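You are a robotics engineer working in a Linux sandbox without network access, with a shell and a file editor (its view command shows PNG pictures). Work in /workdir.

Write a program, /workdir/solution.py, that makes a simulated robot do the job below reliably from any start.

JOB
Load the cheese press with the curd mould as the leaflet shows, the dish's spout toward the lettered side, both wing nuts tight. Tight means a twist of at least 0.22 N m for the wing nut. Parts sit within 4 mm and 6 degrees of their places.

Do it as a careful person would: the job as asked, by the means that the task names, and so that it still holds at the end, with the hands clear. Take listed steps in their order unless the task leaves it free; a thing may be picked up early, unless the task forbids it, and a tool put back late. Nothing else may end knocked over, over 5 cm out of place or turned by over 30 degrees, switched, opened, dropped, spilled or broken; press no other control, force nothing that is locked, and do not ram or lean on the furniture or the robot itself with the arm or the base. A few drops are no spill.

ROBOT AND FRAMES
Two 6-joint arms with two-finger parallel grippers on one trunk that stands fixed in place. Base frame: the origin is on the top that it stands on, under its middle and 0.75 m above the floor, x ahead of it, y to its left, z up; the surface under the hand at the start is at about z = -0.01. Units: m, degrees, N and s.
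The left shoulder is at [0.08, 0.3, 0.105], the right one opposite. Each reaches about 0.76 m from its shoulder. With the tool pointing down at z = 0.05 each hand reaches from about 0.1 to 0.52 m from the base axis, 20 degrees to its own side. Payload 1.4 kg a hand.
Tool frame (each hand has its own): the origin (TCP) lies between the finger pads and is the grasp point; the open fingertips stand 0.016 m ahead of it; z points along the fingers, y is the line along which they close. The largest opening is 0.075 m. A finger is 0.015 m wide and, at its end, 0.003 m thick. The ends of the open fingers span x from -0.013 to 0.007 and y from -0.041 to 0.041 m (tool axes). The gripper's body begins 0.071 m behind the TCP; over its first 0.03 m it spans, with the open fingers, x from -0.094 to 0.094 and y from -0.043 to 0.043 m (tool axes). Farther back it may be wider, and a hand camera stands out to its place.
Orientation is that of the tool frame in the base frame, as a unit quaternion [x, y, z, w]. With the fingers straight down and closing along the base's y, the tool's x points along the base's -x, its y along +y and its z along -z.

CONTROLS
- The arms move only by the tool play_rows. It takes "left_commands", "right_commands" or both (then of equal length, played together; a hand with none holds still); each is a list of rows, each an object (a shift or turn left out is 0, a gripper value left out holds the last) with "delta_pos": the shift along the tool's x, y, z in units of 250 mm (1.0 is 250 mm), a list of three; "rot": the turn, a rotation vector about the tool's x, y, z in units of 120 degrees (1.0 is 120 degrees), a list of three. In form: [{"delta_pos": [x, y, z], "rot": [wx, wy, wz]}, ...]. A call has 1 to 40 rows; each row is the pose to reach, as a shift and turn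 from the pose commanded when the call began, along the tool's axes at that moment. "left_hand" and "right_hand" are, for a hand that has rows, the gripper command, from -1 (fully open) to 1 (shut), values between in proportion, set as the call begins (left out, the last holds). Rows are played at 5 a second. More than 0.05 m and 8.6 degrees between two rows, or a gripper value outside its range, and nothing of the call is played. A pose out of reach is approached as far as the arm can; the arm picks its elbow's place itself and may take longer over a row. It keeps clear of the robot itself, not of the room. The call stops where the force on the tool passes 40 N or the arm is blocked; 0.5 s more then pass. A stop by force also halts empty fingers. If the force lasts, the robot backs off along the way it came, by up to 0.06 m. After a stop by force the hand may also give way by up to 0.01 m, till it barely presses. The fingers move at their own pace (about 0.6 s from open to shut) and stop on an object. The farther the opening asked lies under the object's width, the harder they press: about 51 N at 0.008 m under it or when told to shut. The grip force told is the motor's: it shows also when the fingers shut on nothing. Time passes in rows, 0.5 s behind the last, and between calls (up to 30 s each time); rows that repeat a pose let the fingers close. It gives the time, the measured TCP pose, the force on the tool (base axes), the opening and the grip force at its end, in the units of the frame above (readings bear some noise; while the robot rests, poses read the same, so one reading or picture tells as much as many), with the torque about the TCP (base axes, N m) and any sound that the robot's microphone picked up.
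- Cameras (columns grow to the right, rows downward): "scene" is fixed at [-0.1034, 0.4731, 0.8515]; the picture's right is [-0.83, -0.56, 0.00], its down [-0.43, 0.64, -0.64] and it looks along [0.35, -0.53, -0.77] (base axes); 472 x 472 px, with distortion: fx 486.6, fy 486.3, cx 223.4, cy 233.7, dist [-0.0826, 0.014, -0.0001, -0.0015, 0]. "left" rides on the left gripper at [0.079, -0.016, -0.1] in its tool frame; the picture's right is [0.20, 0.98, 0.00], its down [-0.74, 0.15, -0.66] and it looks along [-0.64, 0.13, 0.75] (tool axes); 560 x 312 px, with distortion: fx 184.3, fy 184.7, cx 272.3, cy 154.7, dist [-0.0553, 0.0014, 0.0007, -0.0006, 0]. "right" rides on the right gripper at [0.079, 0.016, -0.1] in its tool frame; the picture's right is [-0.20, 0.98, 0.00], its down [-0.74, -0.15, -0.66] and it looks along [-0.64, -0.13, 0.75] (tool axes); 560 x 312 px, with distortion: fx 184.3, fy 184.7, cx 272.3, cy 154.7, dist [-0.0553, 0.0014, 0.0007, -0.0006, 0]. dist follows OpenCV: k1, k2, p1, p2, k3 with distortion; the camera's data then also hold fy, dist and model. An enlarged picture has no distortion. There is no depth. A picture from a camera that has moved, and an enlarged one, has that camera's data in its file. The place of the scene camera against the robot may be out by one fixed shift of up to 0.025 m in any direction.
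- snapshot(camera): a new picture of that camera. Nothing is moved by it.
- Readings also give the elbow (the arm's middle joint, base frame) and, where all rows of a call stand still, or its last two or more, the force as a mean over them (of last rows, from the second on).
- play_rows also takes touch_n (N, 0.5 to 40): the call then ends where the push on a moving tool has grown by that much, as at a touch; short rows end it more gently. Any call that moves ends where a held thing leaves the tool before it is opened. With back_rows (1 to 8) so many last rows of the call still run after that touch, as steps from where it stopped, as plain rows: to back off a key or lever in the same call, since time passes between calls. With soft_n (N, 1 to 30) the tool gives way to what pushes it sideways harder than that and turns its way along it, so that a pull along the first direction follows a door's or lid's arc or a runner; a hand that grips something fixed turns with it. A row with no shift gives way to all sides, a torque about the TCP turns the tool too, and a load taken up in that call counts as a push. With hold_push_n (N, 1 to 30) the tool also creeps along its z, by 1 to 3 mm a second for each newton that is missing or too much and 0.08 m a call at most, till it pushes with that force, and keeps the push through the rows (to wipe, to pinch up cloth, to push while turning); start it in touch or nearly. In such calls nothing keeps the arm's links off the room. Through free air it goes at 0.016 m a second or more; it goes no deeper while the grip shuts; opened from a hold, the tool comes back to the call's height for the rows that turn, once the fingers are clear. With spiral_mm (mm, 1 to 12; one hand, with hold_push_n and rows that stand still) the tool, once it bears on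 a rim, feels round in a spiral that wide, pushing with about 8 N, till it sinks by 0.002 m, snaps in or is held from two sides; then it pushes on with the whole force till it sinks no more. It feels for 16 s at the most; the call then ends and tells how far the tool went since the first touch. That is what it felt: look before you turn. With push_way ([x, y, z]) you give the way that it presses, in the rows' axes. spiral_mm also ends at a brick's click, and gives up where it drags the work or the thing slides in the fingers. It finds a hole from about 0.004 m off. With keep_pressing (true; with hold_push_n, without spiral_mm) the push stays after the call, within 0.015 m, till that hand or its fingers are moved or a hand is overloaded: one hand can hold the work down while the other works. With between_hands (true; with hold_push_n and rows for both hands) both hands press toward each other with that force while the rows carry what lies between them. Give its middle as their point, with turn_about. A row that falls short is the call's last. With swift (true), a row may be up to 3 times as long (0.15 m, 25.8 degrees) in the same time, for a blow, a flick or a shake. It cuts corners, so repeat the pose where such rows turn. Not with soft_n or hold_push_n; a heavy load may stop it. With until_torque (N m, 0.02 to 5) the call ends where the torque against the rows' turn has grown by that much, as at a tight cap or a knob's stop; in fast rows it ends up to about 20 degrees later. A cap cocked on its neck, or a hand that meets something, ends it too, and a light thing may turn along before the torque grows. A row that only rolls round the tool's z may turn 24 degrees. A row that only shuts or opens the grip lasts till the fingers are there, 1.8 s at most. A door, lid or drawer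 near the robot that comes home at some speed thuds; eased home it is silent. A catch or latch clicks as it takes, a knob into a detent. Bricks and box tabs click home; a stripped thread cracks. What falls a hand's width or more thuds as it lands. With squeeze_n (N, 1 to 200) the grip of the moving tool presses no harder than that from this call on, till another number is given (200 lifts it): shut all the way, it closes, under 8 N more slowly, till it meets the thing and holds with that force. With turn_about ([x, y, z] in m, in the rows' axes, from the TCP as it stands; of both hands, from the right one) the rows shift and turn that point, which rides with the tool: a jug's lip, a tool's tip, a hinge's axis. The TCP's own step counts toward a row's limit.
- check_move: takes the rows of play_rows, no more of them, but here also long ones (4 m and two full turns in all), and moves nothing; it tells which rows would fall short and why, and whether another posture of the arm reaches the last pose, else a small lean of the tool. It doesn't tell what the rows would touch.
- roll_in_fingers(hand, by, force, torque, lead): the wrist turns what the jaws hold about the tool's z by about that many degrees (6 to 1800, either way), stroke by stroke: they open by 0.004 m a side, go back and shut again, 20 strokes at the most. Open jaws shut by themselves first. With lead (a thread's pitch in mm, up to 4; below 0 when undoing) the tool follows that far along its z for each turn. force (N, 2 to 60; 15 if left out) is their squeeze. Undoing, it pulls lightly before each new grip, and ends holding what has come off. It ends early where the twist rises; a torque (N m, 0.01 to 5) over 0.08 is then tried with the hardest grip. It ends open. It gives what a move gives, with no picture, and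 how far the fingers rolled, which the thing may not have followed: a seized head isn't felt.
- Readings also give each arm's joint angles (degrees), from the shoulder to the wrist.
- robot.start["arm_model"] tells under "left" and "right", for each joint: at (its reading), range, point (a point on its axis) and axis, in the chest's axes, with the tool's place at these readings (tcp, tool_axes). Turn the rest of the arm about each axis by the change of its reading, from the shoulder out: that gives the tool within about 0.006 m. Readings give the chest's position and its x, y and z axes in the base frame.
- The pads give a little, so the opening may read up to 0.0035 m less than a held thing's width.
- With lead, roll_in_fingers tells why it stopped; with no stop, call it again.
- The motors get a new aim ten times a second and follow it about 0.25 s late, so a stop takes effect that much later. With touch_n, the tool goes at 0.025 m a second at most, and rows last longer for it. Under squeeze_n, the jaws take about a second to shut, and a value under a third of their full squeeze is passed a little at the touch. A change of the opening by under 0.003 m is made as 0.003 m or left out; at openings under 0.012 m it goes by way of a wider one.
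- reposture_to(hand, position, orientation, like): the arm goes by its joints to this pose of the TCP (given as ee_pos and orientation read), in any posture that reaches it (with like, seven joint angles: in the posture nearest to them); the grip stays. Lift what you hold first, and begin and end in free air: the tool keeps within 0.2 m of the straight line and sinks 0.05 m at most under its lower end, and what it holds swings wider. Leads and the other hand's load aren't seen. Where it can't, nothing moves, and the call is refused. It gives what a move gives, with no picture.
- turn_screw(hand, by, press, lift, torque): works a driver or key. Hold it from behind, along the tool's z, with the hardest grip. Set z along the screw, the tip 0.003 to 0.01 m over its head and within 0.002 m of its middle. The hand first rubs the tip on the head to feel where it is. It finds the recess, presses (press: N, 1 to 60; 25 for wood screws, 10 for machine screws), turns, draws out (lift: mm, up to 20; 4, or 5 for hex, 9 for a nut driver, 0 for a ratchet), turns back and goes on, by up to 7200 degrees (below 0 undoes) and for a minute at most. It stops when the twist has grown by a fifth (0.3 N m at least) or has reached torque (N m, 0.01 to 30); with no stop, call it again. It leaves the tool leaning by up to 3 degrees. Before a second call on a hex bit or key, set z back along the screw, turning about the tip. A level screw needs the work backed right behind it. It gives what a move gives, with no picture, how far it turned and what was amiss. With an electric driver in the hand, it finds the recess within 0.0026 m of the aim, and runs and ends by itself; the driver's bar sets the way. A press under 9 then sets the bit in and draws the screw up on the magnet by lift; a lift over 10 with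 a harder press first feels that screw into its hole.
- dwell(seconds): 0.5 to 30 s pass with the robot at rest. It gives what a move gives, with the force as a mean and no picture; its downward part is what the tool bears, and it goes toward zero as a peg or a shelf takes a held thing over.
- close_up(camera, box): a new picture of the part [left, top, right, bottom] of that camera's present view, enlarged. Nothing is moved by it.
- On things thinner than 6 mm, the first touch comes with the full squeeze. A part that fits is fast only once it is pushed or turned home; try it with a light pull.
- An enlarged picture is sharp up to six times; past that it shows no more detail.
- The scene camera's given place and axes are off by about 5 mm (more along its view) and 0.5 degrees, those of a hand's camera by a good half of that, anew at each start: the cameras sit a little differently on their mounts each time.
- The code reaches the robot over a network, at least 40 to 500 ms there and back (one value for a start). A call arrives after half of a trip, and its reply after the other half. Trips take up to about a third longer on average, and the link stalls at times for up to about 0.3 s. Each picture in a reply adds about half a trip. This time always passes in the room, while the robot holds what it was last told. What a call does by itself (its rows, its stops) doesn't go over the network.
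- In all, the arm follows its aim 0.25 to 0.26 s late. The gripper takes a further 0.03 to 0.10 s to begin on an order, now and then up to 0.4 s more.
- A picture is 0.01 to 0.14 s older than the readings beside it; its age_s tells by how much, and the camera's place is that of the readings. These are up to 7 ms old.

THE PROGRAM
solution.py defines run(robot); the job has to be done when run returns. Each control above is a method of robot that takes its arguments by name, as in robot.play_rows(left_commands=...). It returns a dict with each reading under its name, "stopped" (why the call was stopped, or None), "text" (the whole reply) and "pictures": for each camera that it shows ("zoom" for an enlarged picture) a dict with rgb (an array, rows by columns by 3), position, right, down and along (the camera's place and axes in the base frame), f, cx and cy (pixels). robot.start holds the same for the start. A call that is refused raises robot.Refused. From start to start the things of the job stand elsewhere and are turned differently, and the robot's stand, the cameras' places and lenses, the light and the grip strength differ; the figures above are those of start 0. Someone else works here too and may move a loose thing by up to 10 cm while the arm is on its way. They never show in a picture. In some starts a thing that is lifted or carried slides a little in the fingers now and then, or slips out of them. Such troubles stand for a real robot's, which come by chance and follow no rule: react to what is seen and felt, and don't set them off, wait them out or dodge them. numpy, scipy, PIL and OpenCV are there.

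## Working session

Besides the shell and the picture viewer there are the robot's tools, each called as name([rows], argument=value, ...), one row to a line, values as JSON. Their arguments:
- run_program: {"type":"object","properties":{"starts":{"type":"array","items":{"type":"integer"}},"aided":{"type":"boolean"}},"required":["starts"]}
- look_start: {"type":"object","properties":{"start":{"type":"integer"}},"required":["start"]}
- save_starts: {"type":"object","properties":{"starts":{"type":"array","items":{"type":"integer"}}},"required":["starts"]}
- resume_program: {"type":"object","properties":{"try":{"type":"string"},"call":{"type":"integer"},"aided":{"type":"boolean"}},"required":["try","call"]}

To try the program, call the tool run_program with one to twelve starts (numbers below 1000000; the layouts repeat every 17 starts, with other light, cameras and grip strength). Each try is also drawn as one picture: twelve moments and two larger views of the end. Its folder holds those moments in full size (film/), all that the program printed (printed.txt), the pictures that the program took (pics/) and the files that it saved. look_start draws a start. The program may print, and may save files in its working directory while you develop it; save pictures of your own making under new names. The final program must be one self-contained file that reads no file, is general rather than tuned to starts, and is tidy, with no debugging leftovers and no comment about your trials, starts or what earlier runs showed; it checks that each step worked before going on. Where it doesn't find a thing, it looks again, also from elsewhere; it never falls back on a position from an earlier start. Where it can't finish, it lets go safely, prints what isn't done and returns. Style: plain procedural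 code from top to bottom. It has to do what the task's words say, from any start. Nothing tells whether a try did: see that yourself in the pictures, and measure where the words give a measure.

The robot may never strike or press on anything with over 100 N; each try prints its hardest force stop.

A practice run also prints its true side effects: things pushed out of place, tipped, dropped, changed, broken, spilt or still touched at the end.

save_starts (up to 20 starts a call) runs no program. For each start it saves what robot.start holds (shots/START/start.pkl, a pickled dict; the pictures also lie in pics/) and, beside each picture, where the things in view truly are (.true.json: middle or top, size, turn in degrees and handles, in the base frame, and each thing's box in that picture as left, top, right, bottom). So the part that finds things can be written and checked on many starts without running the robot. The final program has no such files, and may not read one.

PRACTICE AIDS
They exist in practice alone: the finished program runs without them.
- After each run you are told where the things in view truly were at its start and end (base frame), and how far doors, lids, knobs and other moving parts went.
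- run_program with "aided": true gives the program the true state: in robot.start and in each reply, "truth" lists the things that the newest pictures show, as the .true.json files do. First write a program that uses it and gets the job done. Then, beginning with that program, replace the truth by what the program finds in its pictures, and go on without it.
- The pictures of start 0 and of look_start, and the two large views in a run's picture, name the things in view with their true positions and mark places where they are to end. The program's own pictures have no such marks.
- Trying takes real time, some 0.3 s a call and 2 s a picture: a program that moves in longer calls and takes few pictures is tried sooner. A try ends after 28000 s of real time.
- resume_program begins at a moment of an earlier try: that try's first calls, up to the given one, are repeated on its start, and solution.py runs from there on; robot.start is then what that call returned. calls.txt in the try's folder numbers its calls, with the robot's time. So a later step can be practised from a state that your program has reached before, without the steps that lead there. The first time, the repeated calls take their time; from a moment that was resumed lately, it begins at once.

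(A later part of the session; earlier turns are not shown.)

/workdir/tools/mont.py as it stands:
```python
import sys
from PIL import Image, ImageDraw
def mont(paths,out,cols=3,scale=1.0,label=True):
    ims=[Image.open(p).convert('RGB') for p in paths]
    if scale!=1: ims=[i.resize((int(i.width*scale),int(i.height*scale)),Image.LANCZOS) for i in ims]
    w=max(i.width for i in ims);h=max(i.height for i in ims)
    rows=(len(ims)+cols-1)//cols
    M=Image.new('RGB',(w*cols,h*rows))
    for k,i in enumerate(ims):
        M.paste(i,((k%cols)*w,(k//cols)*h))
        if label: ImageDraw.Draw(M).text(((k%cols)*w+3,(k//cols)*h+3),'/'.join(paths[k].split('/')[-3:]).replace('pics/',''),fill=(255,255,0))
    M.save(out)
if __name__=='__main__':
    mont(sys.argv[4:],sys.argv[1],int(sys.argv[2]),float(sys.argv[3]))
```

View /tmp/a.png

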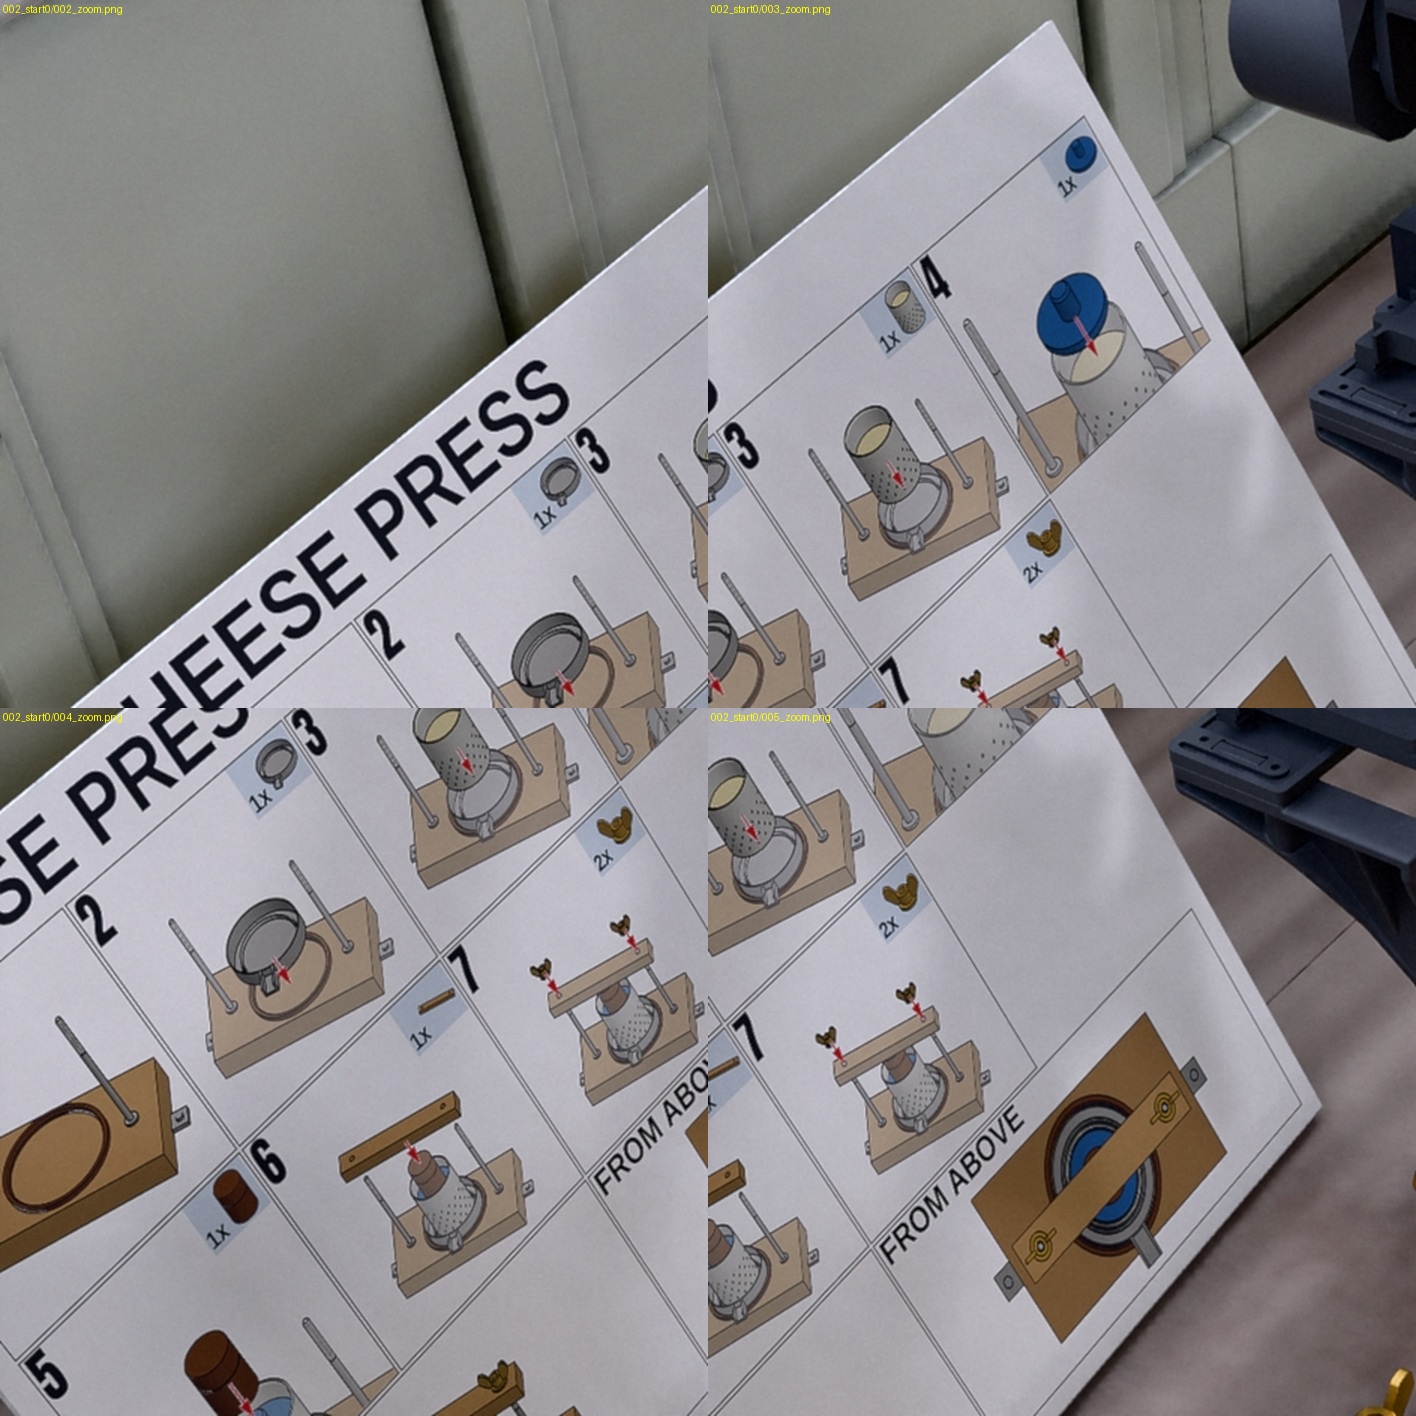

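View /tmp/b.png

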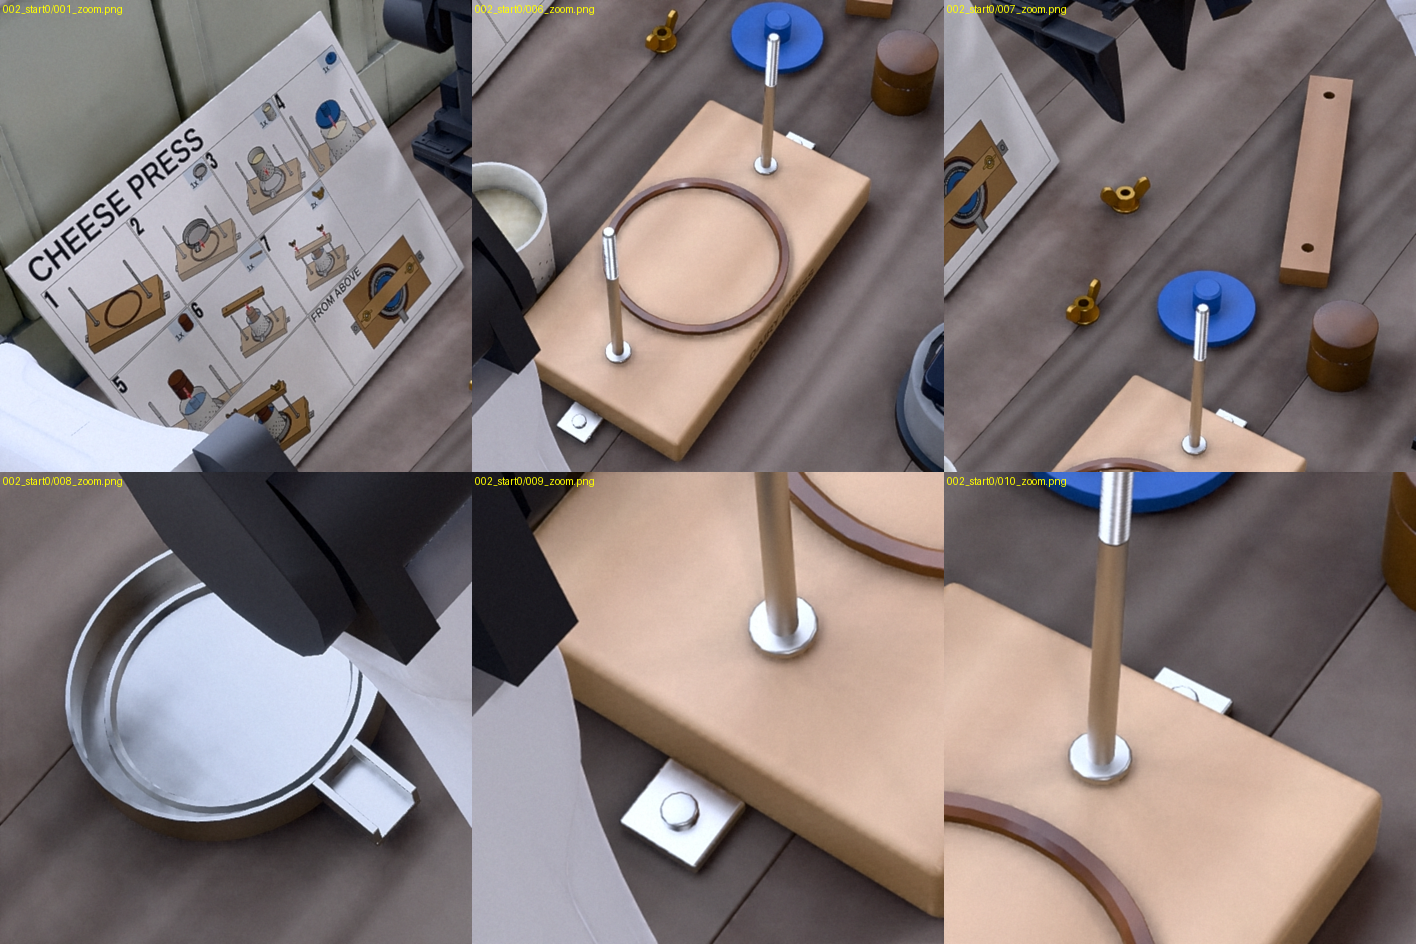

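```bash
cd /workdir; python3 tools/mont.py /tmp/a.png 3 1 shots/{0,1,2,3,4,5,6,7,8}/pics/000_scene.png; python3 tools/mont.py /tmp/b.png 3 1 shots/{9,10,11,12,13,14,15,16}/pics/000_scene.png
python3 - <<'E'
import json,pickle
for s in range(17):
    d=pickle.load(open(f'shots/{s}/start.pkl','rb'))
    T={}
    for c in('scene','left','right'):
        for t in json.load(open(f'shots/{s}/pics/000_{c}.true.json'))['things']:
            T[(t['name'],tuple(t['centre']))]=t
    p=d['pictures']['scene']
    print(s,p['position'],p['along'],p['f'],d['left_ee_pos'],d['right_ee_pos'],d['chest position'])
    for k,t in T.items(): print('   ',t['name'],t['centre'],t['size'],t['yaw'],t['tilt'],t['foot_top_z'])
E
```

```text
0 [-0.1034  0.4731  0.8515] [ 0.3536 -0.5294 -0.7712] 486.6 [0.3964, 0.2938, 0.1134] [0.3983, -0.2945, 0.1242] [0.0001, -0.0001, 0.1049]
    whey dish [0.312, 0.274, 0.0] [0.116, 0.146, 0.02] -94.0 0 [-0.01, 0.01]
    curd mould [0.341, 0.089, 0.03] [0.086, 0.086, 0.08] -20.0 0 [-0.01, 0.07]
    follower plate [0.294, -0.221, 0.004] [0.076, 0.076, 0.028] -179.0 0 [-0.01, 0.018]
    pressure block [0.182, -0.227, 0.015] [0.048, 0.048, 0.05] 88.0 0 [-0.01, 0.04]
    press bar [0.294, -0.397, -0.001] [0.24, 0.038, 0.018] -66.0 0 [-0.01, 0.008]
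    wing nut [0.372, -0.166, 0.002] [0.043, 0.024, 0.023] 91.0 0 [-0.01, 0.014]
    wing nut [0.414, -0.288, 0.002] [0.043, 0.024, 0.023] 56.0 0 [-0.01, 0.014]
    cheese press leaflet [0.563, -0.078, 0.123] [0.42, 0.193, 0.265] -85.0 0 [-0.01, 0.256]
1 [0.0159 0.7064 0.9029] [ 0.3203 -0.4783 -0.8177] 422.9 [0.3973, 0.294, 0.1175] [0.3975, -0.2941, 0.1245] [0.0001, -0.0, 0.1051]
    whey dish [0.192, 0.458, 0.009] [0.116, 0.146, 0.02] 132.0 0 [-0.001, 0.019]
    curd mould [0.208, 0.275, 0.039] [0.086, 0.086, 0.08] 108.0 0 [-0.001, 0.079]
    follower plate [0.412, 0.059, 0.013] [0.076, 0.076, 0.028] 13.0 0 [-0.001, 0.027]
    pressure block [0.138, -0.126, 0.024] [0.048, 0.048, 0.05] -136.0 0 [-0.001, 0.049]
    press bar [0.431, -0.197, 0.008] [0.24, 0.038, 0.018] 6.0 0 [-0.001, 0.017]
    wing nut [0.443, 0.232, 0.011] [0.043, 0.024, 0.023] -82.0 0 [-0.001, 0.022]
    wing nut [0.606, -0.011, 0.011] [0.043, 0.024, 0.023] -149.0 0 [-0.001, 0.022]
    cheese press leaflet [0.653, 0.266, 0.132] [0.42, 0.193, 0.265] -97.0 0 [-0.001, 0.264]
2 [-0.0505 -1.0181  1.3786] [ 0.1671  0.6224 -0.7647] 607.1 [0.397, 0.2938, 0.1165] [0.3982, -0.2935, 0.1244] [0.0, 0.0002, 0.1049]
    whey dish [0.216, 0.334, 0.005] [0.116, 0.146, 0.02] 38.0 0 [-0.005, 0.015]
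    curd mould [0.416, 0.234, 0.035] [0.086, 0.086, 0.08] 81.0 0 [-0.005, 0.075]
    follower plate [0.491, -0.1, 0.009] [0.076, 0.076, 0.028] 47.0 0 [-0.005, 0.023]
    pressure block [0.347, -0.135, 0.02] [0.048, 0.048, 0.05] -6.0 0 [-0.005, 0.045]
    press bar [0.178, -0.189, 0.004] [0.24, 0.038, 0.018] -65.0 0 [-0.005, 0.013]
    wing nut [0.212, 0.042, 0.007] [0.043, 0.024, 0.023] -51.0 0 [-0.005, 0.018]
    wing nut [0.286, -0.21, 0.007] [0.043, 0.024, 0.023] -45.0 0 [-0.005, 0.018]
    cheese press leaflet [0.605, 0.216, 0.128] [0.42, 0.193, 0.265] -78.0 0 [-0.005, 0.26]
3 [-0.2269 -1.2041  1.0864] [ 0.3094  0.64   -0.7034] 607.1 [0.397, 0.2943, 0.1171] [0.0854, -0.6394, 0.1241] [0.0001, -0.0, 0.1051]
    whey dish [0.345, 0.063, 0.008] [0.116, 0.146, 0.02] -79.0 0 [-0.002, 0.018]
    curd mould [0.397, -0.259, 0.038] [0.086, 0.086, 0.08] -1.0 0 [-0.002, 0.078]
    follower plate [0.423, -0.554, 0.012] [0.076, 0.076, 0.028] -107.0 0 [-0.002, 0.026]
    pressure block [0.381, -0.451, 0.023] [0.048, 0.048, 0.05] 60.0 0 [-0.002, 0.048]
    press bar [0.029, -0.546, 0.007] [0.24, 0.038, 0.018] -89.0 0 [-0.002, 0.016]
    wing nut [0.367, -0.7, 0.01] [0.043, 0.024, 0.023] 50.0 0 [-0.002, 0.022]
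    wing nut [0.182, -0.682, 0.01] [0.043, 0.024, 0.023] 103.0 0 [-0.002, 0.022]
4 [-0.0544  0.4581  0.8333] [ 0.3401 -0.6299 -0.6982] 442.5 [0.3981, 0.2936, 0.118] [0.1595, -0.5409, 0.1245] [-0.0001, 0.0, 0.1051]
    whey dish [0.278, 0.055, 0.007] [0.116, 0.146, 0.02] -131.0 0 [-0.003, 0.017]
    curd mould [0.167, -0.159, 0.037] [0.086, 0.086, 0.08] -108.0 0 [-0.003, 0.077]
    follower plate [0.471, -0.394, 0.011] [0.076, 0.076, 0.028] 101.0 0 [-0.003, 0.025]
    pressure block [0.163, -0.571, 0.022] [0.048, 0.048, 0.05] 123.0 0 [-0.003, 0.047]
    press bar [0.224, -0.468, 0.006] [0.24, 0.038, 0.018] -5.0 0 [-0.003, 0.015]
    wing nut [0.429, -0.191, 0.009] [0.043, 0.024, 0.023] 112.0 0 [-0.003, 0.02]
    wing nut [0.434, -0.576, 0.009] [0.043, 0.024, 0.023] 146.0 0 [-0.003, 0.02]
5 [-0.0756  0.0644  1.1402] [ 0.247   0.1018 -0.9637] 391.3 [0.3969, 0.2943, 0.1172] [0.3975, -0.2945, 0.1247] [-0.0001, -0.0001, 0.105]
    whey dish [0.176, 0.524, 0.005] [0.116, 0.146, 0.02] 10.0 0 [-0.005, 0.015]
    curd mould [0.41, 0.303, 0.035] [0.086, 0.086, 0.08] 160.0 0 [-0.005, 0.075]
    follower plate [0.041, 0.109, 0.009] [0.076, 0.076, 0.028] 34.0 0 [-0.005, 0.023]
    pressure block [0.203, 0.071, 0.02] [0.048, 0.048, 0.05] -91.0 0 [-0.005, 0.045]
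    press bar [0.337, -0.072, 0.004] [0.24, 0.038, 0.018] 55.0 0 [-0.005, 0.013]
    wing nut [0.145, 0.236, 0.006] [0.043, 0.024, 0.023] -63.0 0 [-0.005, 0.018]
    wing nut [0.348, 0.134, 0.006] [0.043, 0.024, 0.023] 21.0 0 [-0.005, 0.018]
    cheese press leaflet [0.611, 0.364, 0.127] [0.42, 0.193, 0.265] -90.0 0 [-0.005, 0.26]
6 [0.1345 0.7986 1.0607] [ 0.0882 -0.6978 -0.7108] 607.1 [0.398, 0.2943, 0.1135] [0.3976, -0.2936, 0.1244] [0.0002, 0.0001, 0.105]
    whey dish [0.147, -0.069, 0.007] [0.116, 0.146, 0.02] -71.0 0 [-0.003, 0.017]
    curd mould [0.38, 0.159, 0.037] [0.086, 0.086, 0.08] 143.0 0 [-0.003, 0.077]
    follower plate [0.306, -0.33, 0.011] [0.076, 0.076, 0.028] -6.0 0 [-0.003, 0.025]
    pressure block [0.411, -0.24, 0.022] [0.048, 0.048, 0.05] -104.0 0 [-0.003, 0.047]
    press bar [0.115, -0.509, 0.006] [0.24, 0.038, 0.018] 43.0 0 [-0.003, 0.015]
    wing nut [0.429, -0.129, 0.009] [0.043, 0.024, 0.023] -135.0 0 [-0.003, 0.02]
    wing nut [0.155, -0.194, 0.009] [0.043, 0.024, 0.023] -38.0 0 [-0.003, 0.02]
    cheese press leaflet [0.643, -0.129, 0.13] [0.42, 0.193, 0.265] -103.0 0 [-0.003, 0.263]
7 [-0.0094  0.576   0.8157] [ 0.2504 -0.6816 -0.6875] 499.7 [0.3968, 0.2945, 0.1167] [0.1705, -0.5346, 0.1247] [-0.0001, 0.0002, 0.1049]
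    whey dish [0.169, 0.162, 0.003] [0.116, 0.146, 0.02] 117.0 0 [-0.007, 0.013]
    curd mould [0.147, -0.024, 0.033] [0.086, 0.086, 0.08] -171.0 0 [-0.007, 0.073]
    follower plate [0.427, -0.233, 0.007] [0.076, 0.076, 0.028] 83.0 0 [-0.007, 0.021]
    pressure block [0.141, -0.406, 0.018] [0.048, 0.048, 0.05] 8.0 0 [-0.007, 0.043]
    press bar [0.517, -0.414, 0.002] [0.24, 0.038, 0.018] 166.0 0 [-0.007, 0.011]
    wing nut [0.106, -0.16, 0.005] [0.043, 0.024, 0.023] -55.0 0 [-0.007, 0.016]
    wing nut [0.174, -0.18, 0.005] [0.043, 0.024, 0.023] -103.0 0 [-0.007, 0.016]
    cheese press leaflet [0.629, -0.056, 0.126] [0.42, 0.193, 0.265] -85.0 0 [-0.007, 0.259]
8 [-0.4699 -1.0035  1.3682] [ 0.4634  0.5452 -0.6986] 607.1 [0.397, 0.2938, 0.1169] [0.3976, -0.2943, 0.124] [-0.0001, -0.0, 0.105]
    whey dish [0.238, 0.382, 0.007] [0.116, 0.146, 0.02] 161.0 0 [-0.003, 0.017]
    curd mould [0.437, 0.265, 0.037] [0.086, 0.086, 0.08] -158.0 0 [-0.003, 0.077]
    follower plate [0.23, -0.205, 0.011] [0.076, 0.076, 0.028] -38.0 0 [-0.003, 0.025]
    pressure block [0.217, -0.102, 0.022] [0.048, 0.048, 0.05] -134.0 0 [-0.003, 0.047]
    press bar [0.425, -0.319, 0.006] [0.24, 0.038, 0.018] 77.0 0 [-0.003, 0.015]
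    wing nut [0.19, -0.002, 0.008] [0.043, 0.024, 0.023] -180.0 0 [-0.003, 0.02]
    wing nut [0.303, -0.308, 0.008] [0.043, 0.024, 0.023] -160.0 0 [-0.003, 0.02]
    cheese press leaflet [0.661, 0.024, 0.129] [0.42, 0.193, 0.265] -96.0 0 [-0.003, 0.262]
9 [-0.098  -1.1269  1.4379] [ 0.2022  0.6367 -0.7441] 607.1 [0.397, 0.2936, 0.1178] [0.3979, -0.2942, 0.1244] [-0.0001, -0.0001, 0.105]
    whey dish [0.268, 0.385, 0.007] [0.116, 0.146, 0.02] -104.0 0 [-0.003, 0.017]
    curd mould [0.404, 0.231, 0.037] [0.086, 0.086, 0.08] -8.0 0 [-0.003, 0.077]
    follower plate [0.158, 0.162, 0.011] [0.076, 0.076, 0.028] -61.0 0 [-0.003, 0.025]
    pressure block [0.452, -0.141, 0.022] [0.048, 0.048, 0.05] -19.0 0 [-0.003, 0.047]
    press bar [0.398, -0.293, 0.006] [0.24, 0.038, 0.018] -138.0 0 [-0.003, 0.015]
    wing nut [0.32, -0.112, 0.008] [0.043, 0.024, 0.023] 109.0 0 [-0.003, 0.02]
    wing nut [0.137, -0.003, 0.008] [0.043, 0.024, 0.023] 156.0 0 [-0.003, 0.02]
    cheese press leaflet [0.602, 0.217, 0.129] [0.42, 0.193, 0.265] -76.0 0 [-0.003, 0.262]
10 [-0.1083  0.4461  0.8592] [ 0.3403 -0.5378 -0.7714] 413.1 [0.3974, 0.2934, 0.1173] [0.398, -0.2939, 0.1246] [0.0002, -0.0, 0.1048]
    whey dish [0.211, 0.182, 0.003] [0.116, 0.146, 0.02] 31.0 0 [-0.007, 0.013]
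    curd mould [0.435, 0.044, 0.033] [0.086, 0.086, 0.08] 29.0 0 [-0.007, 0.073]
    follower plate [0.094, -0.158, 0.007] [0.076, 0.076, 0.028] -70.0 0 [-0.007, 0.021]
    pressure block [0.201, -0.037, 0.018] [0.048, 0.048, 0.05] -2.0 0 [-0.007, 0.043]
    press bar [0.329, -0.345, 0.002] [0.24, 0.038, 0.018] -83.0 0 [-0.007, 0.011]
    wing nut [0.158, -0.314, 0.005] [0.043, 0.024, 0.023] 110.0 0 [-0.007, 0.016]
    wing nut [0.479, -0.12, 0.005] [0.043, 0.024, 0.023] 137.0 0 [-0.007, 0.016]
    cheese press leaflet [0.661, -0.038, 0.126] [0.42, 0.193, 0.265] -98.0 0 [-0.007, 0.258]
11 [-0.2168 -0.4204  0.8466] [ 0.451   0.4431 -0.7748] 527.4 [0.3977, 0.2938, 0.1065] [0.3977, -0.2942, 0.1244] [-0.0001, -0.0002, 0.1051]
    whey dish [0.296, 0.28, 0.0] [0.116, 0.146, 0.02] -126.0 0 [-0.01, 0.01]
    curd mould [0.151, 0.051, 0.03] [0.086, 0.086, 0.08] 113.0 0 [-0.01, 0.07]
    follower plate [0.13, -0.117, 0.004] [0.076, 0.076, 0.028] -88.0 0 [-0.01, 0.018]
    pressure block [0.332, -0.166, 0.015] [0.048, 0.048, 0.05] 48.0 0 [-0.01, 0.04]
    press bar [0.465, -0.113, -0.001] [0.24, 0.038, 0.018] 62.0 0 [-0.01, 0.008]
    wing nut [0.208, -0.378, 0.002] [0.043, 0.024, 0.023] -30.0 0 [-0.01, 0.013]
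    wing nut [0.265, -0.231, 0.002] [0.043, 0.024, 0.023] 80.0 0 [-0.01, 0.013]
    cheese press leaflet [0.662, 0.064, 0.123] [0.42, 0.193, 0.265] -92.0 0 [-0.01, 0.256]
12 [-0.4007 -0.5817  1.0815] [ 0.4859  0.4543 -0.7467] 577.7 [0.3976, 0.2928, 0.1163] [0.398, -0.2941, 0.1243] [-0.0002, 0.0001, 0.1047]
    whey dish [0.257, 0.326, 0.005] [0.116, 0.146, 0.02] -132.0 0 [-0.005, 0.015]
    curd mould [0.432, 0.342, 0.035] [0.086, 0.086, 0.08] -54.0 0 [-0.005, 0.075]
    follower plate [0.221, -0.193, 0.009] [0.076, 0.076, 0.028] 62.0 0 [-0.005, 0.023]
    pressure block [0.469, -0.024, 0.02] [0.048, 0.048, 0.05] -56.0 0 [-0.005, 0.045]
    press bar [0.263, -0.34, 0.004] [0.24, 0.038, 0.018] 14.0 0 [-0.005, 0.013]
    wing nut [0.383, -0.253, 0.006] [0.043, 0.024, 0.023] 179.0 0 [-0.005, 0.018]
    cheese press leaflet [0.641, 0.103, 0.127] [0.42, 0.193, 0.265] -94.0 0 [-0.005, 0.26]
13 [ 0.1124 -0.5601  0.8181] [ 0.2032  0.6295 -0.75  ] 517.5 [0.3968, 0.2933, 0.1164] [0.3978, -0.2939, 0.124] [0.0001, -0.0001, 0.1051]
    whey dish [0.331, 0.332, 0.003] [0.116, 0.146, 0.02] -107.0 0 [-0.007, 0.013]
    curd mould [0.161, 0.111, 0.033] [0.086, 0.086, 0.08] -86.0 0 [-0.007, 0.073]
    follower plate [0.465, 0.102, 0.007] [0.076, 0.076, 0.028] 107.0 0 [-0.007, 0.021]
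    pressure block [0.43, -0.315, 0.018] [0.048, 0.048, 0.05] -12.0 0 [-0.007, 0.043]
    press bar [0.421, -0.119, 0.002] [0.24, 0.038, 0.018] 95.0 0 [-0.007, 0.011]
    wing nut [0.064, -0.147, 0.005] [0.043, 0.024, 0.023] -165.0 0 [-0.007, 0.016]
    wing nut [0.321, -0.222, 0.005] [0.043, 0.024, 0.023] 47.0 0 [-0.007, 0.016]
    cheese press leaflet [0.659, 0.11, 0.126] [0.42, 0.193, 0.265] -89.0 0 [-0.007, 0.258]
14 [-0.1549  0.6836  1.2216] [ 0.2898 -0.4794 -0.8283] 602.2 [0.3986, 0.294, 0.1251] [0.3975, -0.2944, 0.1245] [0.0001, -0.0001, 0.1049]
    whey dish [0.407, 0.375, 0.005] [0.116, 0.146, 0.02] 44.0 0 [-0.005, 0.015]
    curd mould [0.403, 0.202, 0.035] [0.086, 0.086, 0.08] 90.0 0 [-0.005, 0.075]
    follower plate [0.416, -0.012, 0.009] [0.076, 0.076, 0.028] 60.0 0 [-0.005, 0.023]
    pressure block [0.032, -0.123, 0.02] [0.048, 0.048, 0.05] 11.0 0 [-0.005, 0.045]
    press bar [0.255, -0.346, 0.004] [0.24, 0.038, 0.018] -4.0 0 [-0.005, 0.013]
    wing nut [0.193, -0.18, 0.007] [0.043, 0.024, 0.023] -123.0 0 [-0.005, 0.018]
    wing nut [0.392, -0.185, 0.007] [0.043, 0.024, 0.023] 37.0 0 [-0.005, 0.018]
    cheese press leaflet [0.624, -0.076, 0.128] [0.42, 0.193, 0.265] -87.0 0 [-0.005, 0.261]
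15 [-0.0101 -0.4635  0.9564] [ 0.3177  0.479  -0.8183] 441.1 [0.3973, 0.2936, 0.1073] [0.3977, -0.2944, 0.1241] [-0.0001, -0.0, 0.105]
    whey dish [0.283, 0.343, 0.004] [0.116, 0.146, 0.02] -28.0 0 [-0.006, 0.014]
    curd mould [0.448, 0.205, 0.034] [0.086, 0.086, 0.08] -88.0 0 [-0.006, 0.074]
    follower plate [0.473, -0.035, 0.008] [0.076, 0.076, 0.028] -94.0 0 [-0.006, 0.022]
    pressure block [0.174, -0.14, 0.019] [0.048, 0.048, 0.05] -104.0 0 [-0.006, 0.044]
    press bar [0.479, -0.296, 0.003] [0.24, 0.038, 0.018] 93.0 0 [-0.006, 0.012]
    wing nut [0.46, 0.102, 0.005] [0.043, 0.024, 0.023] -112.0 0 [-0.006, 0.017]
    wing nut [0.269, -0.125, 0.005] [0.043, 0.024, 0.023] 44.0 0 [-0.006, 0.017]
    cheese press leaflet [0.692, 0.096, 0.127] [0.42, 0.193, 0.265] -90.0 0 [-0.006, 0.259]
16 [-0.4565 -0.9515  1.2074] [ 0.4364  0.6138 -0.6578] 607.1 [0.3971, 0.2935, 0.117] [0.3966, -0.294, 0.1243] [0.0, 0.0001, 0.1049]
    whey dish [0.235, 0.25, 0.007] [0.116, 0.146, 0.02] 158.0 0 [-0.003, 0.017]
    curd mould [0.464, 0.056, 0.037] [0.086, 0.086, 0.08] 36.0 0 [-0.003, 0.077]
    follower plate [0.442, -0.161, 0.011] [0.076, 0.076, 0.028] 12.0 0 [-0.003, 0.025]
    pressure block [0.135, 0.031, 0.022] [0.048, 0.048, 0.05] 27.0 0 [-0.003, 0.047]
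    press bar [0.249, -0.243, 0.006] [0.24, 0.038, 0.018] 167.0 0 [-0.003, 0.015]
    wing nut [0.211, -0.008, 0.009] [0.043, 0.024, 0.023] -73.0 0 [-0.003, 0.02]
    cheese press leaflet [0.662, 0.053, 0.13] [0.42, 0.193, 0.265] -87.0 0 [-0.003, 0.263]
```

View /tmp/a.png

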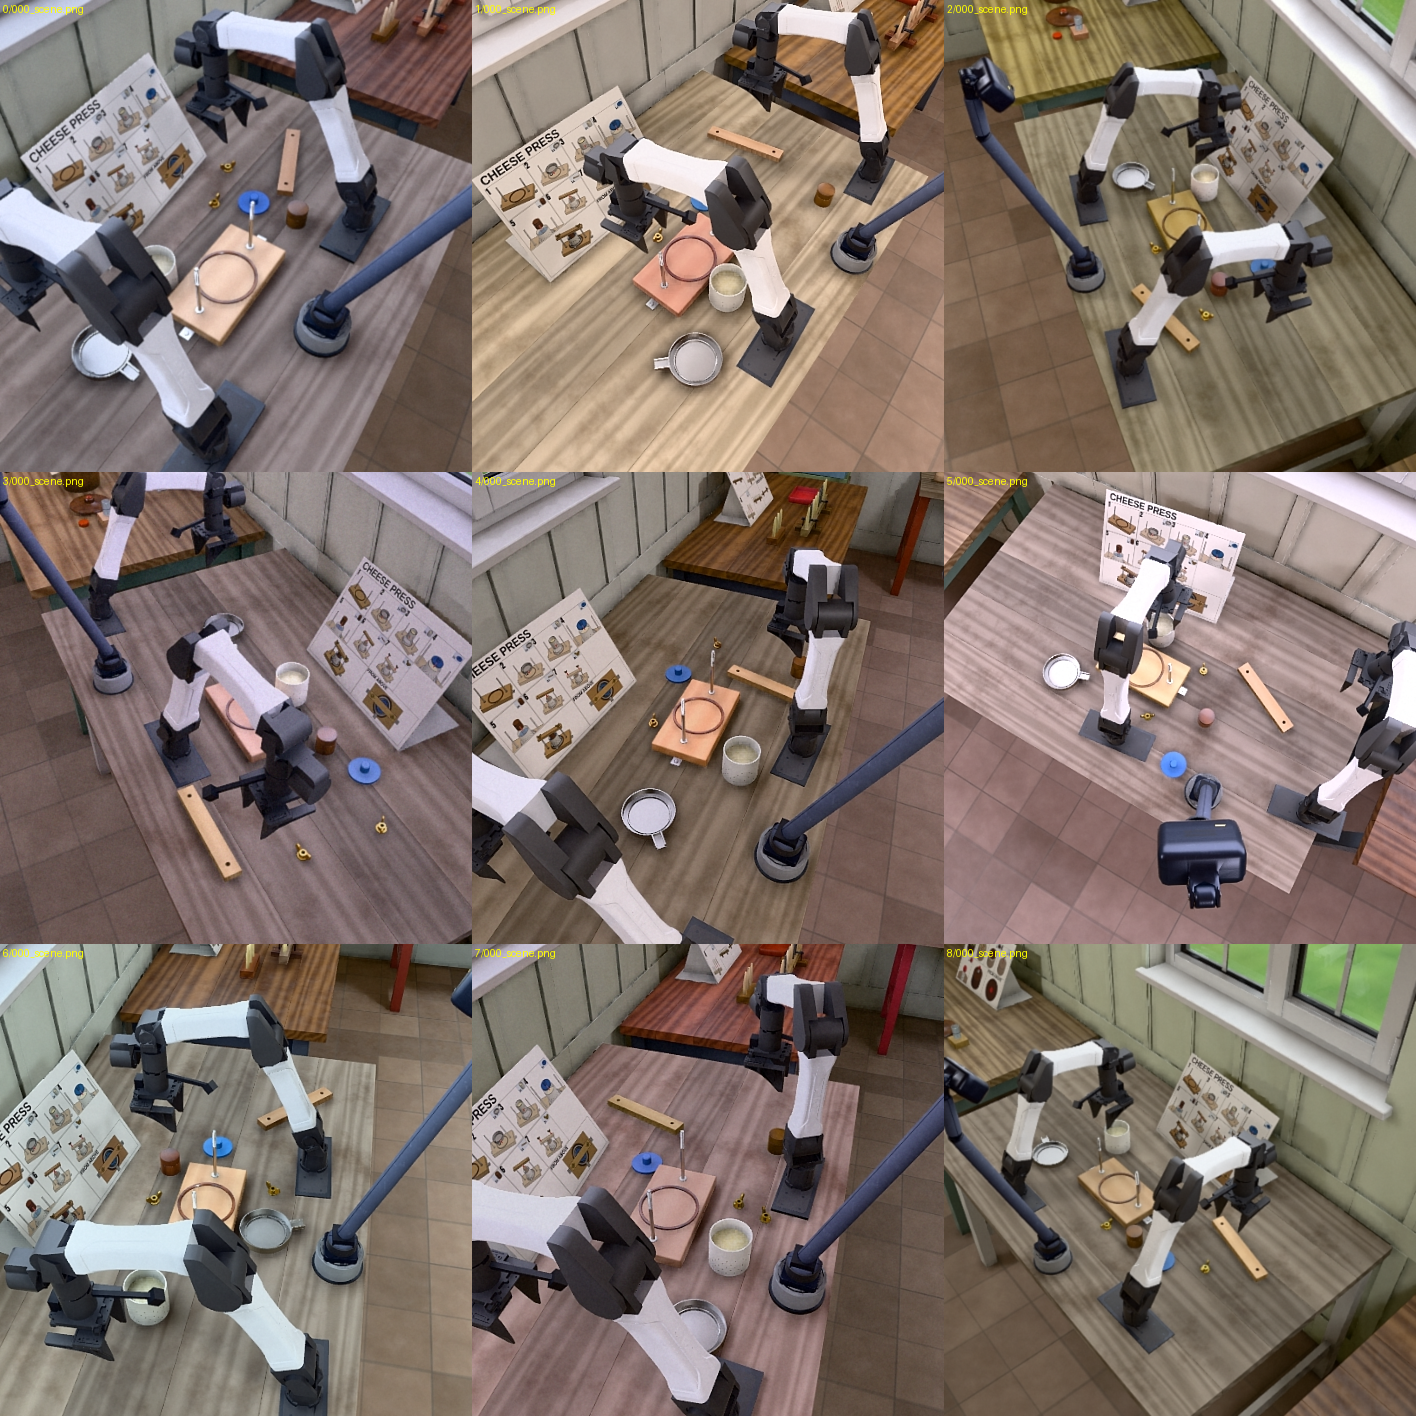

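View /tmp/b.png

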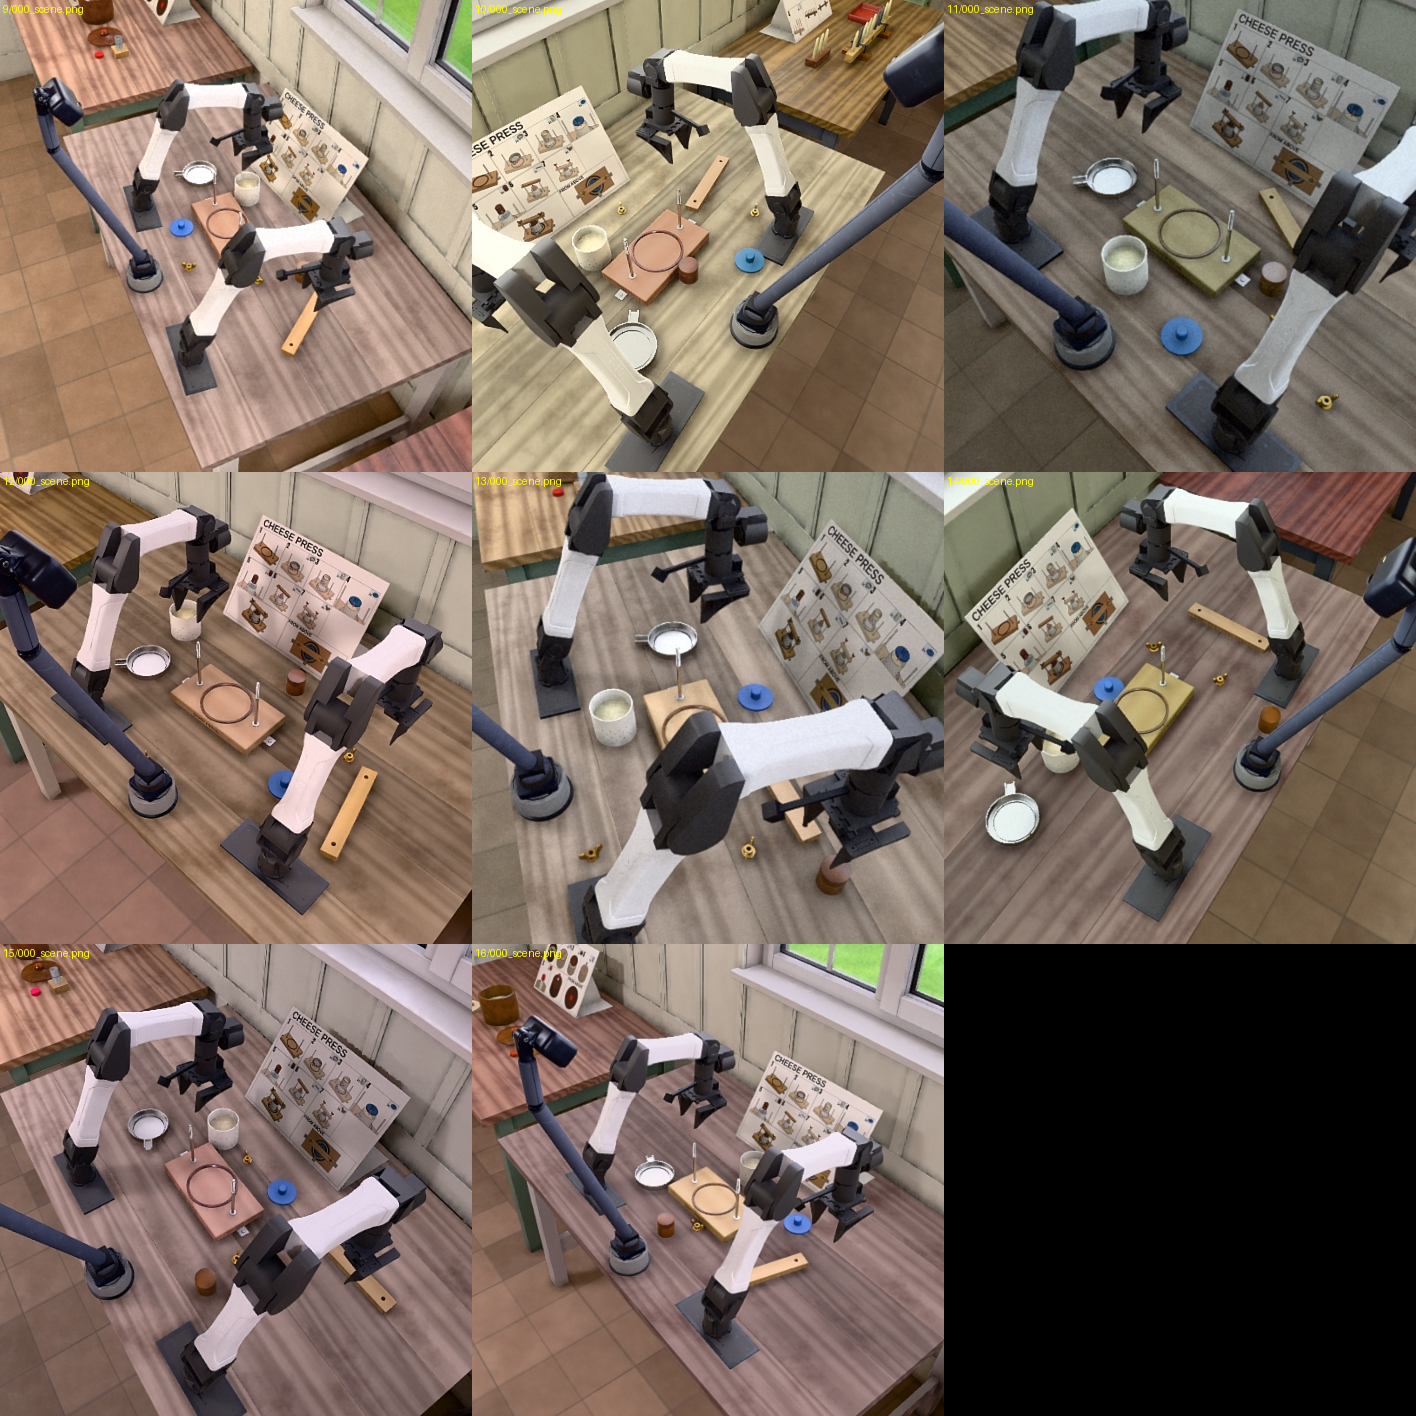

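```bash
cd /workdir; cat > tools/kin.py <<'E'
import numpy as np, pickle
from scipy.spatial.transform import Rotation as Rot
from scipy.optimize import least_squares
def fk(m,q,chest=np.array([0,0,0.105])):
    R=np.eye(3);t=np.zeros(3);pts=[]
    for i in range(7):
        a=np.array(m['axis'][i]);p=np.array(m['point'][i])
        pts.append(R@p+t+chest)
        if np.linalg.norm(a)<.5: continue
        r=Rot.from_rotvec(a/np.linalg.norm(a)*np.radians(q[i]-m['at'][i])).as_matrix()
        t=t+R@(p-r@p);R=R@r
    return R@np.array(m['tcp'])+t+chest, R@np.array(m['tool_axes']).T,pts
def ik(m,p,R,q0=None):
    idx=[0,1,3,4,5,6]
    lo=np.array(m['range'])[idx,0];hi=np.array(m['range'])[idx,1]
    q=np.array(m['at'] if q0 is None else q0,float)
    def f(x):
        q[idx]=x;a,b,_=fk(m,q)
        return np.r_[a-p,0.2*Rot.from_matrix(b@R.T).as_rotvec()]
    s=least_squares(f,np.clip(q[idx],lo+.01,hi-.01),bounds=(lo,hi))
    f(s.x)
    return q,np.linalg.norm(s.fun)
if __name__=='__main__':
    d=pickle.load(open('shots/0/start.pkl','rb'))
    m=d['arm_model']['left']
    D=np.diag([-1.,1,-1])
    for tilt in (0,15,30):
      print('tilt',tilt)
      for z in (0,0.05,0.1,0.15,0.2,0.25,0.3,0.35,0.4):
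        s=''
        for r in np.arange(0.05,0.7,0.05):
            R=Rot.from_euler('y',-tilt,degrees=True).as_matrix()@D
            q,e=ik(m,np.array([0.06+r,0.3,z]),R)
            s+=' %.2f:%s'%(r,'%3d'%q[4] if e<1e-3 else '  -')
        print(z,s)
    for s in (3,4,7):
        d=pickle.load(open(f'shots/{s}/start.pkl','rb'))
        print(d['right_orientation'],d['right_joint angles'])
E
python3 tools/kin.py
```

```text
tilt 0
0  0.05: 60 0.10: 51 0.15: 46 0.20: 45 0.25: 47 0.30: 50 0.35: 55 0.40: 62 0.45: 74 0.50:  - 0.55:  - 0.60:  - 0.65:  -
0.05  0.05: 74 0.10: 65 0.15: 60 0.20: 58 0.25: 58 0.30: 61 0.35: 65 0.40: 72 0.45: 87 0.50:  - 0.55:  - 0.60:  - 0.65:  -
0.1  0.05: 84 0.10: 77 0.15: 72 0.20: 70 0.25: 69 0.30: 72 0.35: 76 0.40: 84 0.45:  - 0.50:  - 0.55:  - 0.60:  - 0.65:  -
0.15  0.05:  - 0.10: 87 0.15: 83 0.20: 81 0.25: 81 0.30: 83 0.35:  - 0.40:  - 0.45:  - 0.50:  - 0.55:  - 0.60:  - 0.65:  -
0.2  0.05:  - 0.10:  - 0.15:  - 0.20:  - 0.25:  - 0.30:  - 0.35:  - 0.40:  - 0.45:  - 0.50:  - 0.55:  - 0.60:  - 0.65:  -
0.25  0.05:  - 0.10:  - 0.15:  - 0.20:  - 0.25:  - 0.30:  - 0.35:  - 0.40:  - 0.45:  - 0.50:  - 0.55:  - 0.60:  - 0.65:  -
0.3  0.05:  - 0.10:  - 0.15:  - 0.20:  - 0.25:  - 0.30:  - 0.35:  - 0.40:  - 0.45:  - 0.50:  - 0.55:  - 0.60:  - 0.65:  -
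0.35  0.05:  - 0.10:  - 0.15:  - 0.20:  - 0.25:  - 0.30:  - 0.35:  - 0.40:  - 0.45:  - 0.50:  - 0.55:  - 0.60:  - 0.65:  -
0.4  0.05:  - 0.10:  - 0.15:  - 0.20:  - 0.25:  - 0.30:  - 0.35:  - 0.40:  - 0.45:  - 0.50:  - 0.55:  - 0.60:  - 0.65:  -
tilt 15
0  0.05: 67 0.10: 50 0.15: 39 0.20: 33 0.25: 31 0.30: 32 0.35: 34 0.40: 39 0.45: 46 0.50: 56 0.55:  - 0.60:  - 0.65:  -
0.05  0.05: 76 0.10: 62 0.15: 53 0.20: 47 0.25: 44 0.30: 43 0.35: 45 0.40: 49 0.45: 56 0.50: 67 0.55:  - 0.60:  - 0.65:  -
0.1  0.05: 83 0.10: 73 0.15: 64 0.20: 59 0.25: 56 0.30: 55 0.35: 56 0.40: 60 0.45: 67 0.50:  - 0.55:  - 0.60:  - 0.65:  -
0.15  0.05:  - 0.10: 82 0.15: 75 0.20: 70 0.25: 67 0.30: 66 0.35: 68 0.40: 72 0.45: 82 0.50:  - 0.55:  - 0.60:  - 0.65:  -
0.2  0.05:  - 0.10:  - 0.15: 85 0.20: 81 0.25: 78 0.30: 78 0.35: 80 0.40: 87 0.45:  - 0.50:  - 0.55:  - 0.60:  - 0.65:  -
0.25  0.05:  - 0.10:  - 0.15:  - 0.20:  - 0.25:  - 0.30:  - 0.35:  - 0.40:  - 0.45:  - 0.50:  - 0.55:  - 0.60:  - 0.65:  -
0.3  0.05:  - 0.10:  - 0.15:  - 0.20:  - 0.25:  - 0.30:  - 0.35:  - 0.40:  - 0.45:  - 0.50:  - 0.55:  - 0.60:  - 0.65:  -
0.35  0.05:  - 0.10:  - 0.15:  - 0.20:  - 0.25:  - 0.30:  - 0.35:  - 0.40:  - 0.45:  - 0.50:  - 0.55:  - 0.60:  - 0.65:  -
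0.4  0.05:  - 0.10:  - 0.15:  - 0.20:  - 0.25:  - 0.30:  - 0.35:  - 0.40:  - 0.45:  - 0.50:  - 0.55:  - 0.60:  - 0.65:  -
tilt 30
0  0.05:  - 0.10: 55 0.15: 35 0.20: 22 0.25: 15 0.30: 12 0.35: 13 0.40: 16 0.45: 20 0.50: 26 0.55: 35 0.60: 54 0.65:  -
0.05  0.05: 80 0.10: 63 0.15: 48 0.20: 36 0.25: 29 0.30: 26 0.35: 25 0.40: 27 0.45: 30 0.50: 36 0.55: 45 0.60:  - 0.65:  -
0.1  0.05: 83 0.10: 69 0.15: 58 0.20: 48 0.25: 42 0.30: 38 0.35: 37 0.40: 38 0.45: 41 0.50: 47 0.55: 58 0.60:  - 0.65:  -
0.15  0.05: 87 0.10: 76 0.15: 67 0.20: 59 0.25: 53 0.30: 50 0.35: 48 0.40: 49 0.45: 52 0.50: 59 0.55:  - 0.60:  - 0.65:  -
0.2  0.05:  - 0.10: 84 0.15: 75 0.20: 69 0.25: 64 0.30: 61 0.35: 60 0.40: 61 0.45: 66 0.50: 79 0.55:  - 0.60:  - 0.65:  -
0.25  0.05:  - 0.10:  - 0.15: 84 0.20: 79 0.25: 75 0.30: 72 0.35: 72 0.40: 75 0.45: 85 0.50:  - 0.55:  - 0.60:  - 0.65:  -
0.3  0.05:  - 0.10:  - 0.15:  - 0.20:  - 0.25: 86 0.30: 85 0.35: 87 0.40:  - 0.45:  - 0.50:  - 0.55:  - 0.60:  - 0.65:  -
0.35  0.05:  - 0.10:  - 0.15:  - 0.20:  - 0.25:  - 0.30:  - 0.35:  - 0.40:  - 0.45:  - 0.50:  - 0.55:  - 0.60:  - 0.65:  -
0.4  0.05:  - 0.10:  - 0.15:  - 0.20:  - 0.25:  - 0.30:  - 0.35:  - 0.40:  - 0.45:  - 0.50:  - 0.55:  - 0.60:  - 0.65:  -
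[0.006, 1.0, -0.005, 0.001] [-78.5, 16.0, 0.0, 86.4, 77.0, 90.0, -77.7]
[0.004, 1.0, -0.001, -0.006] [-58.9, 2.2, 0.0, 102.7, 75.5, 90.6, -58.4]
[0.005, 1.0, 0.002, -0.007] [-56.3, 2.5, 0.0, 102.2, 75.9, 90.6, -55.7]
```

```bash
cd /workdir; cat > /tmp/g.py <<'E'
import json,numpy as np
def cam(p):
    c=json.load(open(p));return c
def ray(c,u,v):
    d=np.array(c['along'])+np.array(c['right'])*(u-c['cx'])/c['f']+np.array(c['down'])*(v-c['cy'])/c['f'];return d
def hit(c,u,v,z):
    d=ray(c,u,v);o=np.array(c['position']);return o+d*(z-o[2])/d[2]
def hgt(c,u,v,xy):
    d=ray(c,u,v);o=np.array(c['position']);t=((xy-o[:2])@d[:2])/(d[:2]@d[:2]);return o+d*t
c=cam('runs/002_start0/pics/006_zoom.json')
for z in (0.02,):
    P=[hit(c,u-472,v,z) for u,v in[(709,100),(870,180),(680,445),(533,355),(766,165),(618,351)]]
    print(np.round(P,4))
    print(np.linalg.norm(P[0]-P[1]),np.linalg.norm(P[2]-P[1]),np.linalg.norm(P[4]-P[5]))
    print(hgt(c,774-472,37,P[4][:2]),hgt(c,772-472,87,P[4][:2]),hgt(c,609-472,231,P[5][:2]),hgt(c,678-472,461,P[2][:2]))
print(hit(c,778-472,17,0.018),hit(c,907-472,52,0.04))
c=cam('runs/002_start0/pics/007_zoom.json')
a,b=hit(c,1329-944,95,0.008),hit(c,1307-944,247,0.008);print(a,b,np.linalg.norm(a-b),(a+b)/2)
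E
python3 /tmp/g.py
```

```text
[[ 0.2801 -0.1301  0.02  ]
 [ 0.1394 -0.131   0.02  ]
 [ 0.1364  0.1233  0.02  ]
 [ 0.2549  0.1232  0.02  ]
 [ 0.2103 -0.1005  0.02  ]
 [ 0.2094  0.0892  0.02  ]]
0.140689851936905 0.2543405759108431 0.1896481741395922
[ 0.2106917  -0.10022945  0.15809767] [ 0.20985097 -0.10068926  0.10768267] [0.20950645 0.08925094 0.15832597] [ 0.13751564  0.12414255 -0.00234148]
[ 0.28306871 -0.23678549  0.018     ] [ 0.17050167 -0.24138177  0.04      ]
[ 0.32007997 -0.49996326  0.008     ] [ 0.24499137 -0.32573721  0.008     ] 0.18971824693751108 [ 0.28253567 -0.41285023  0.008     ]
```

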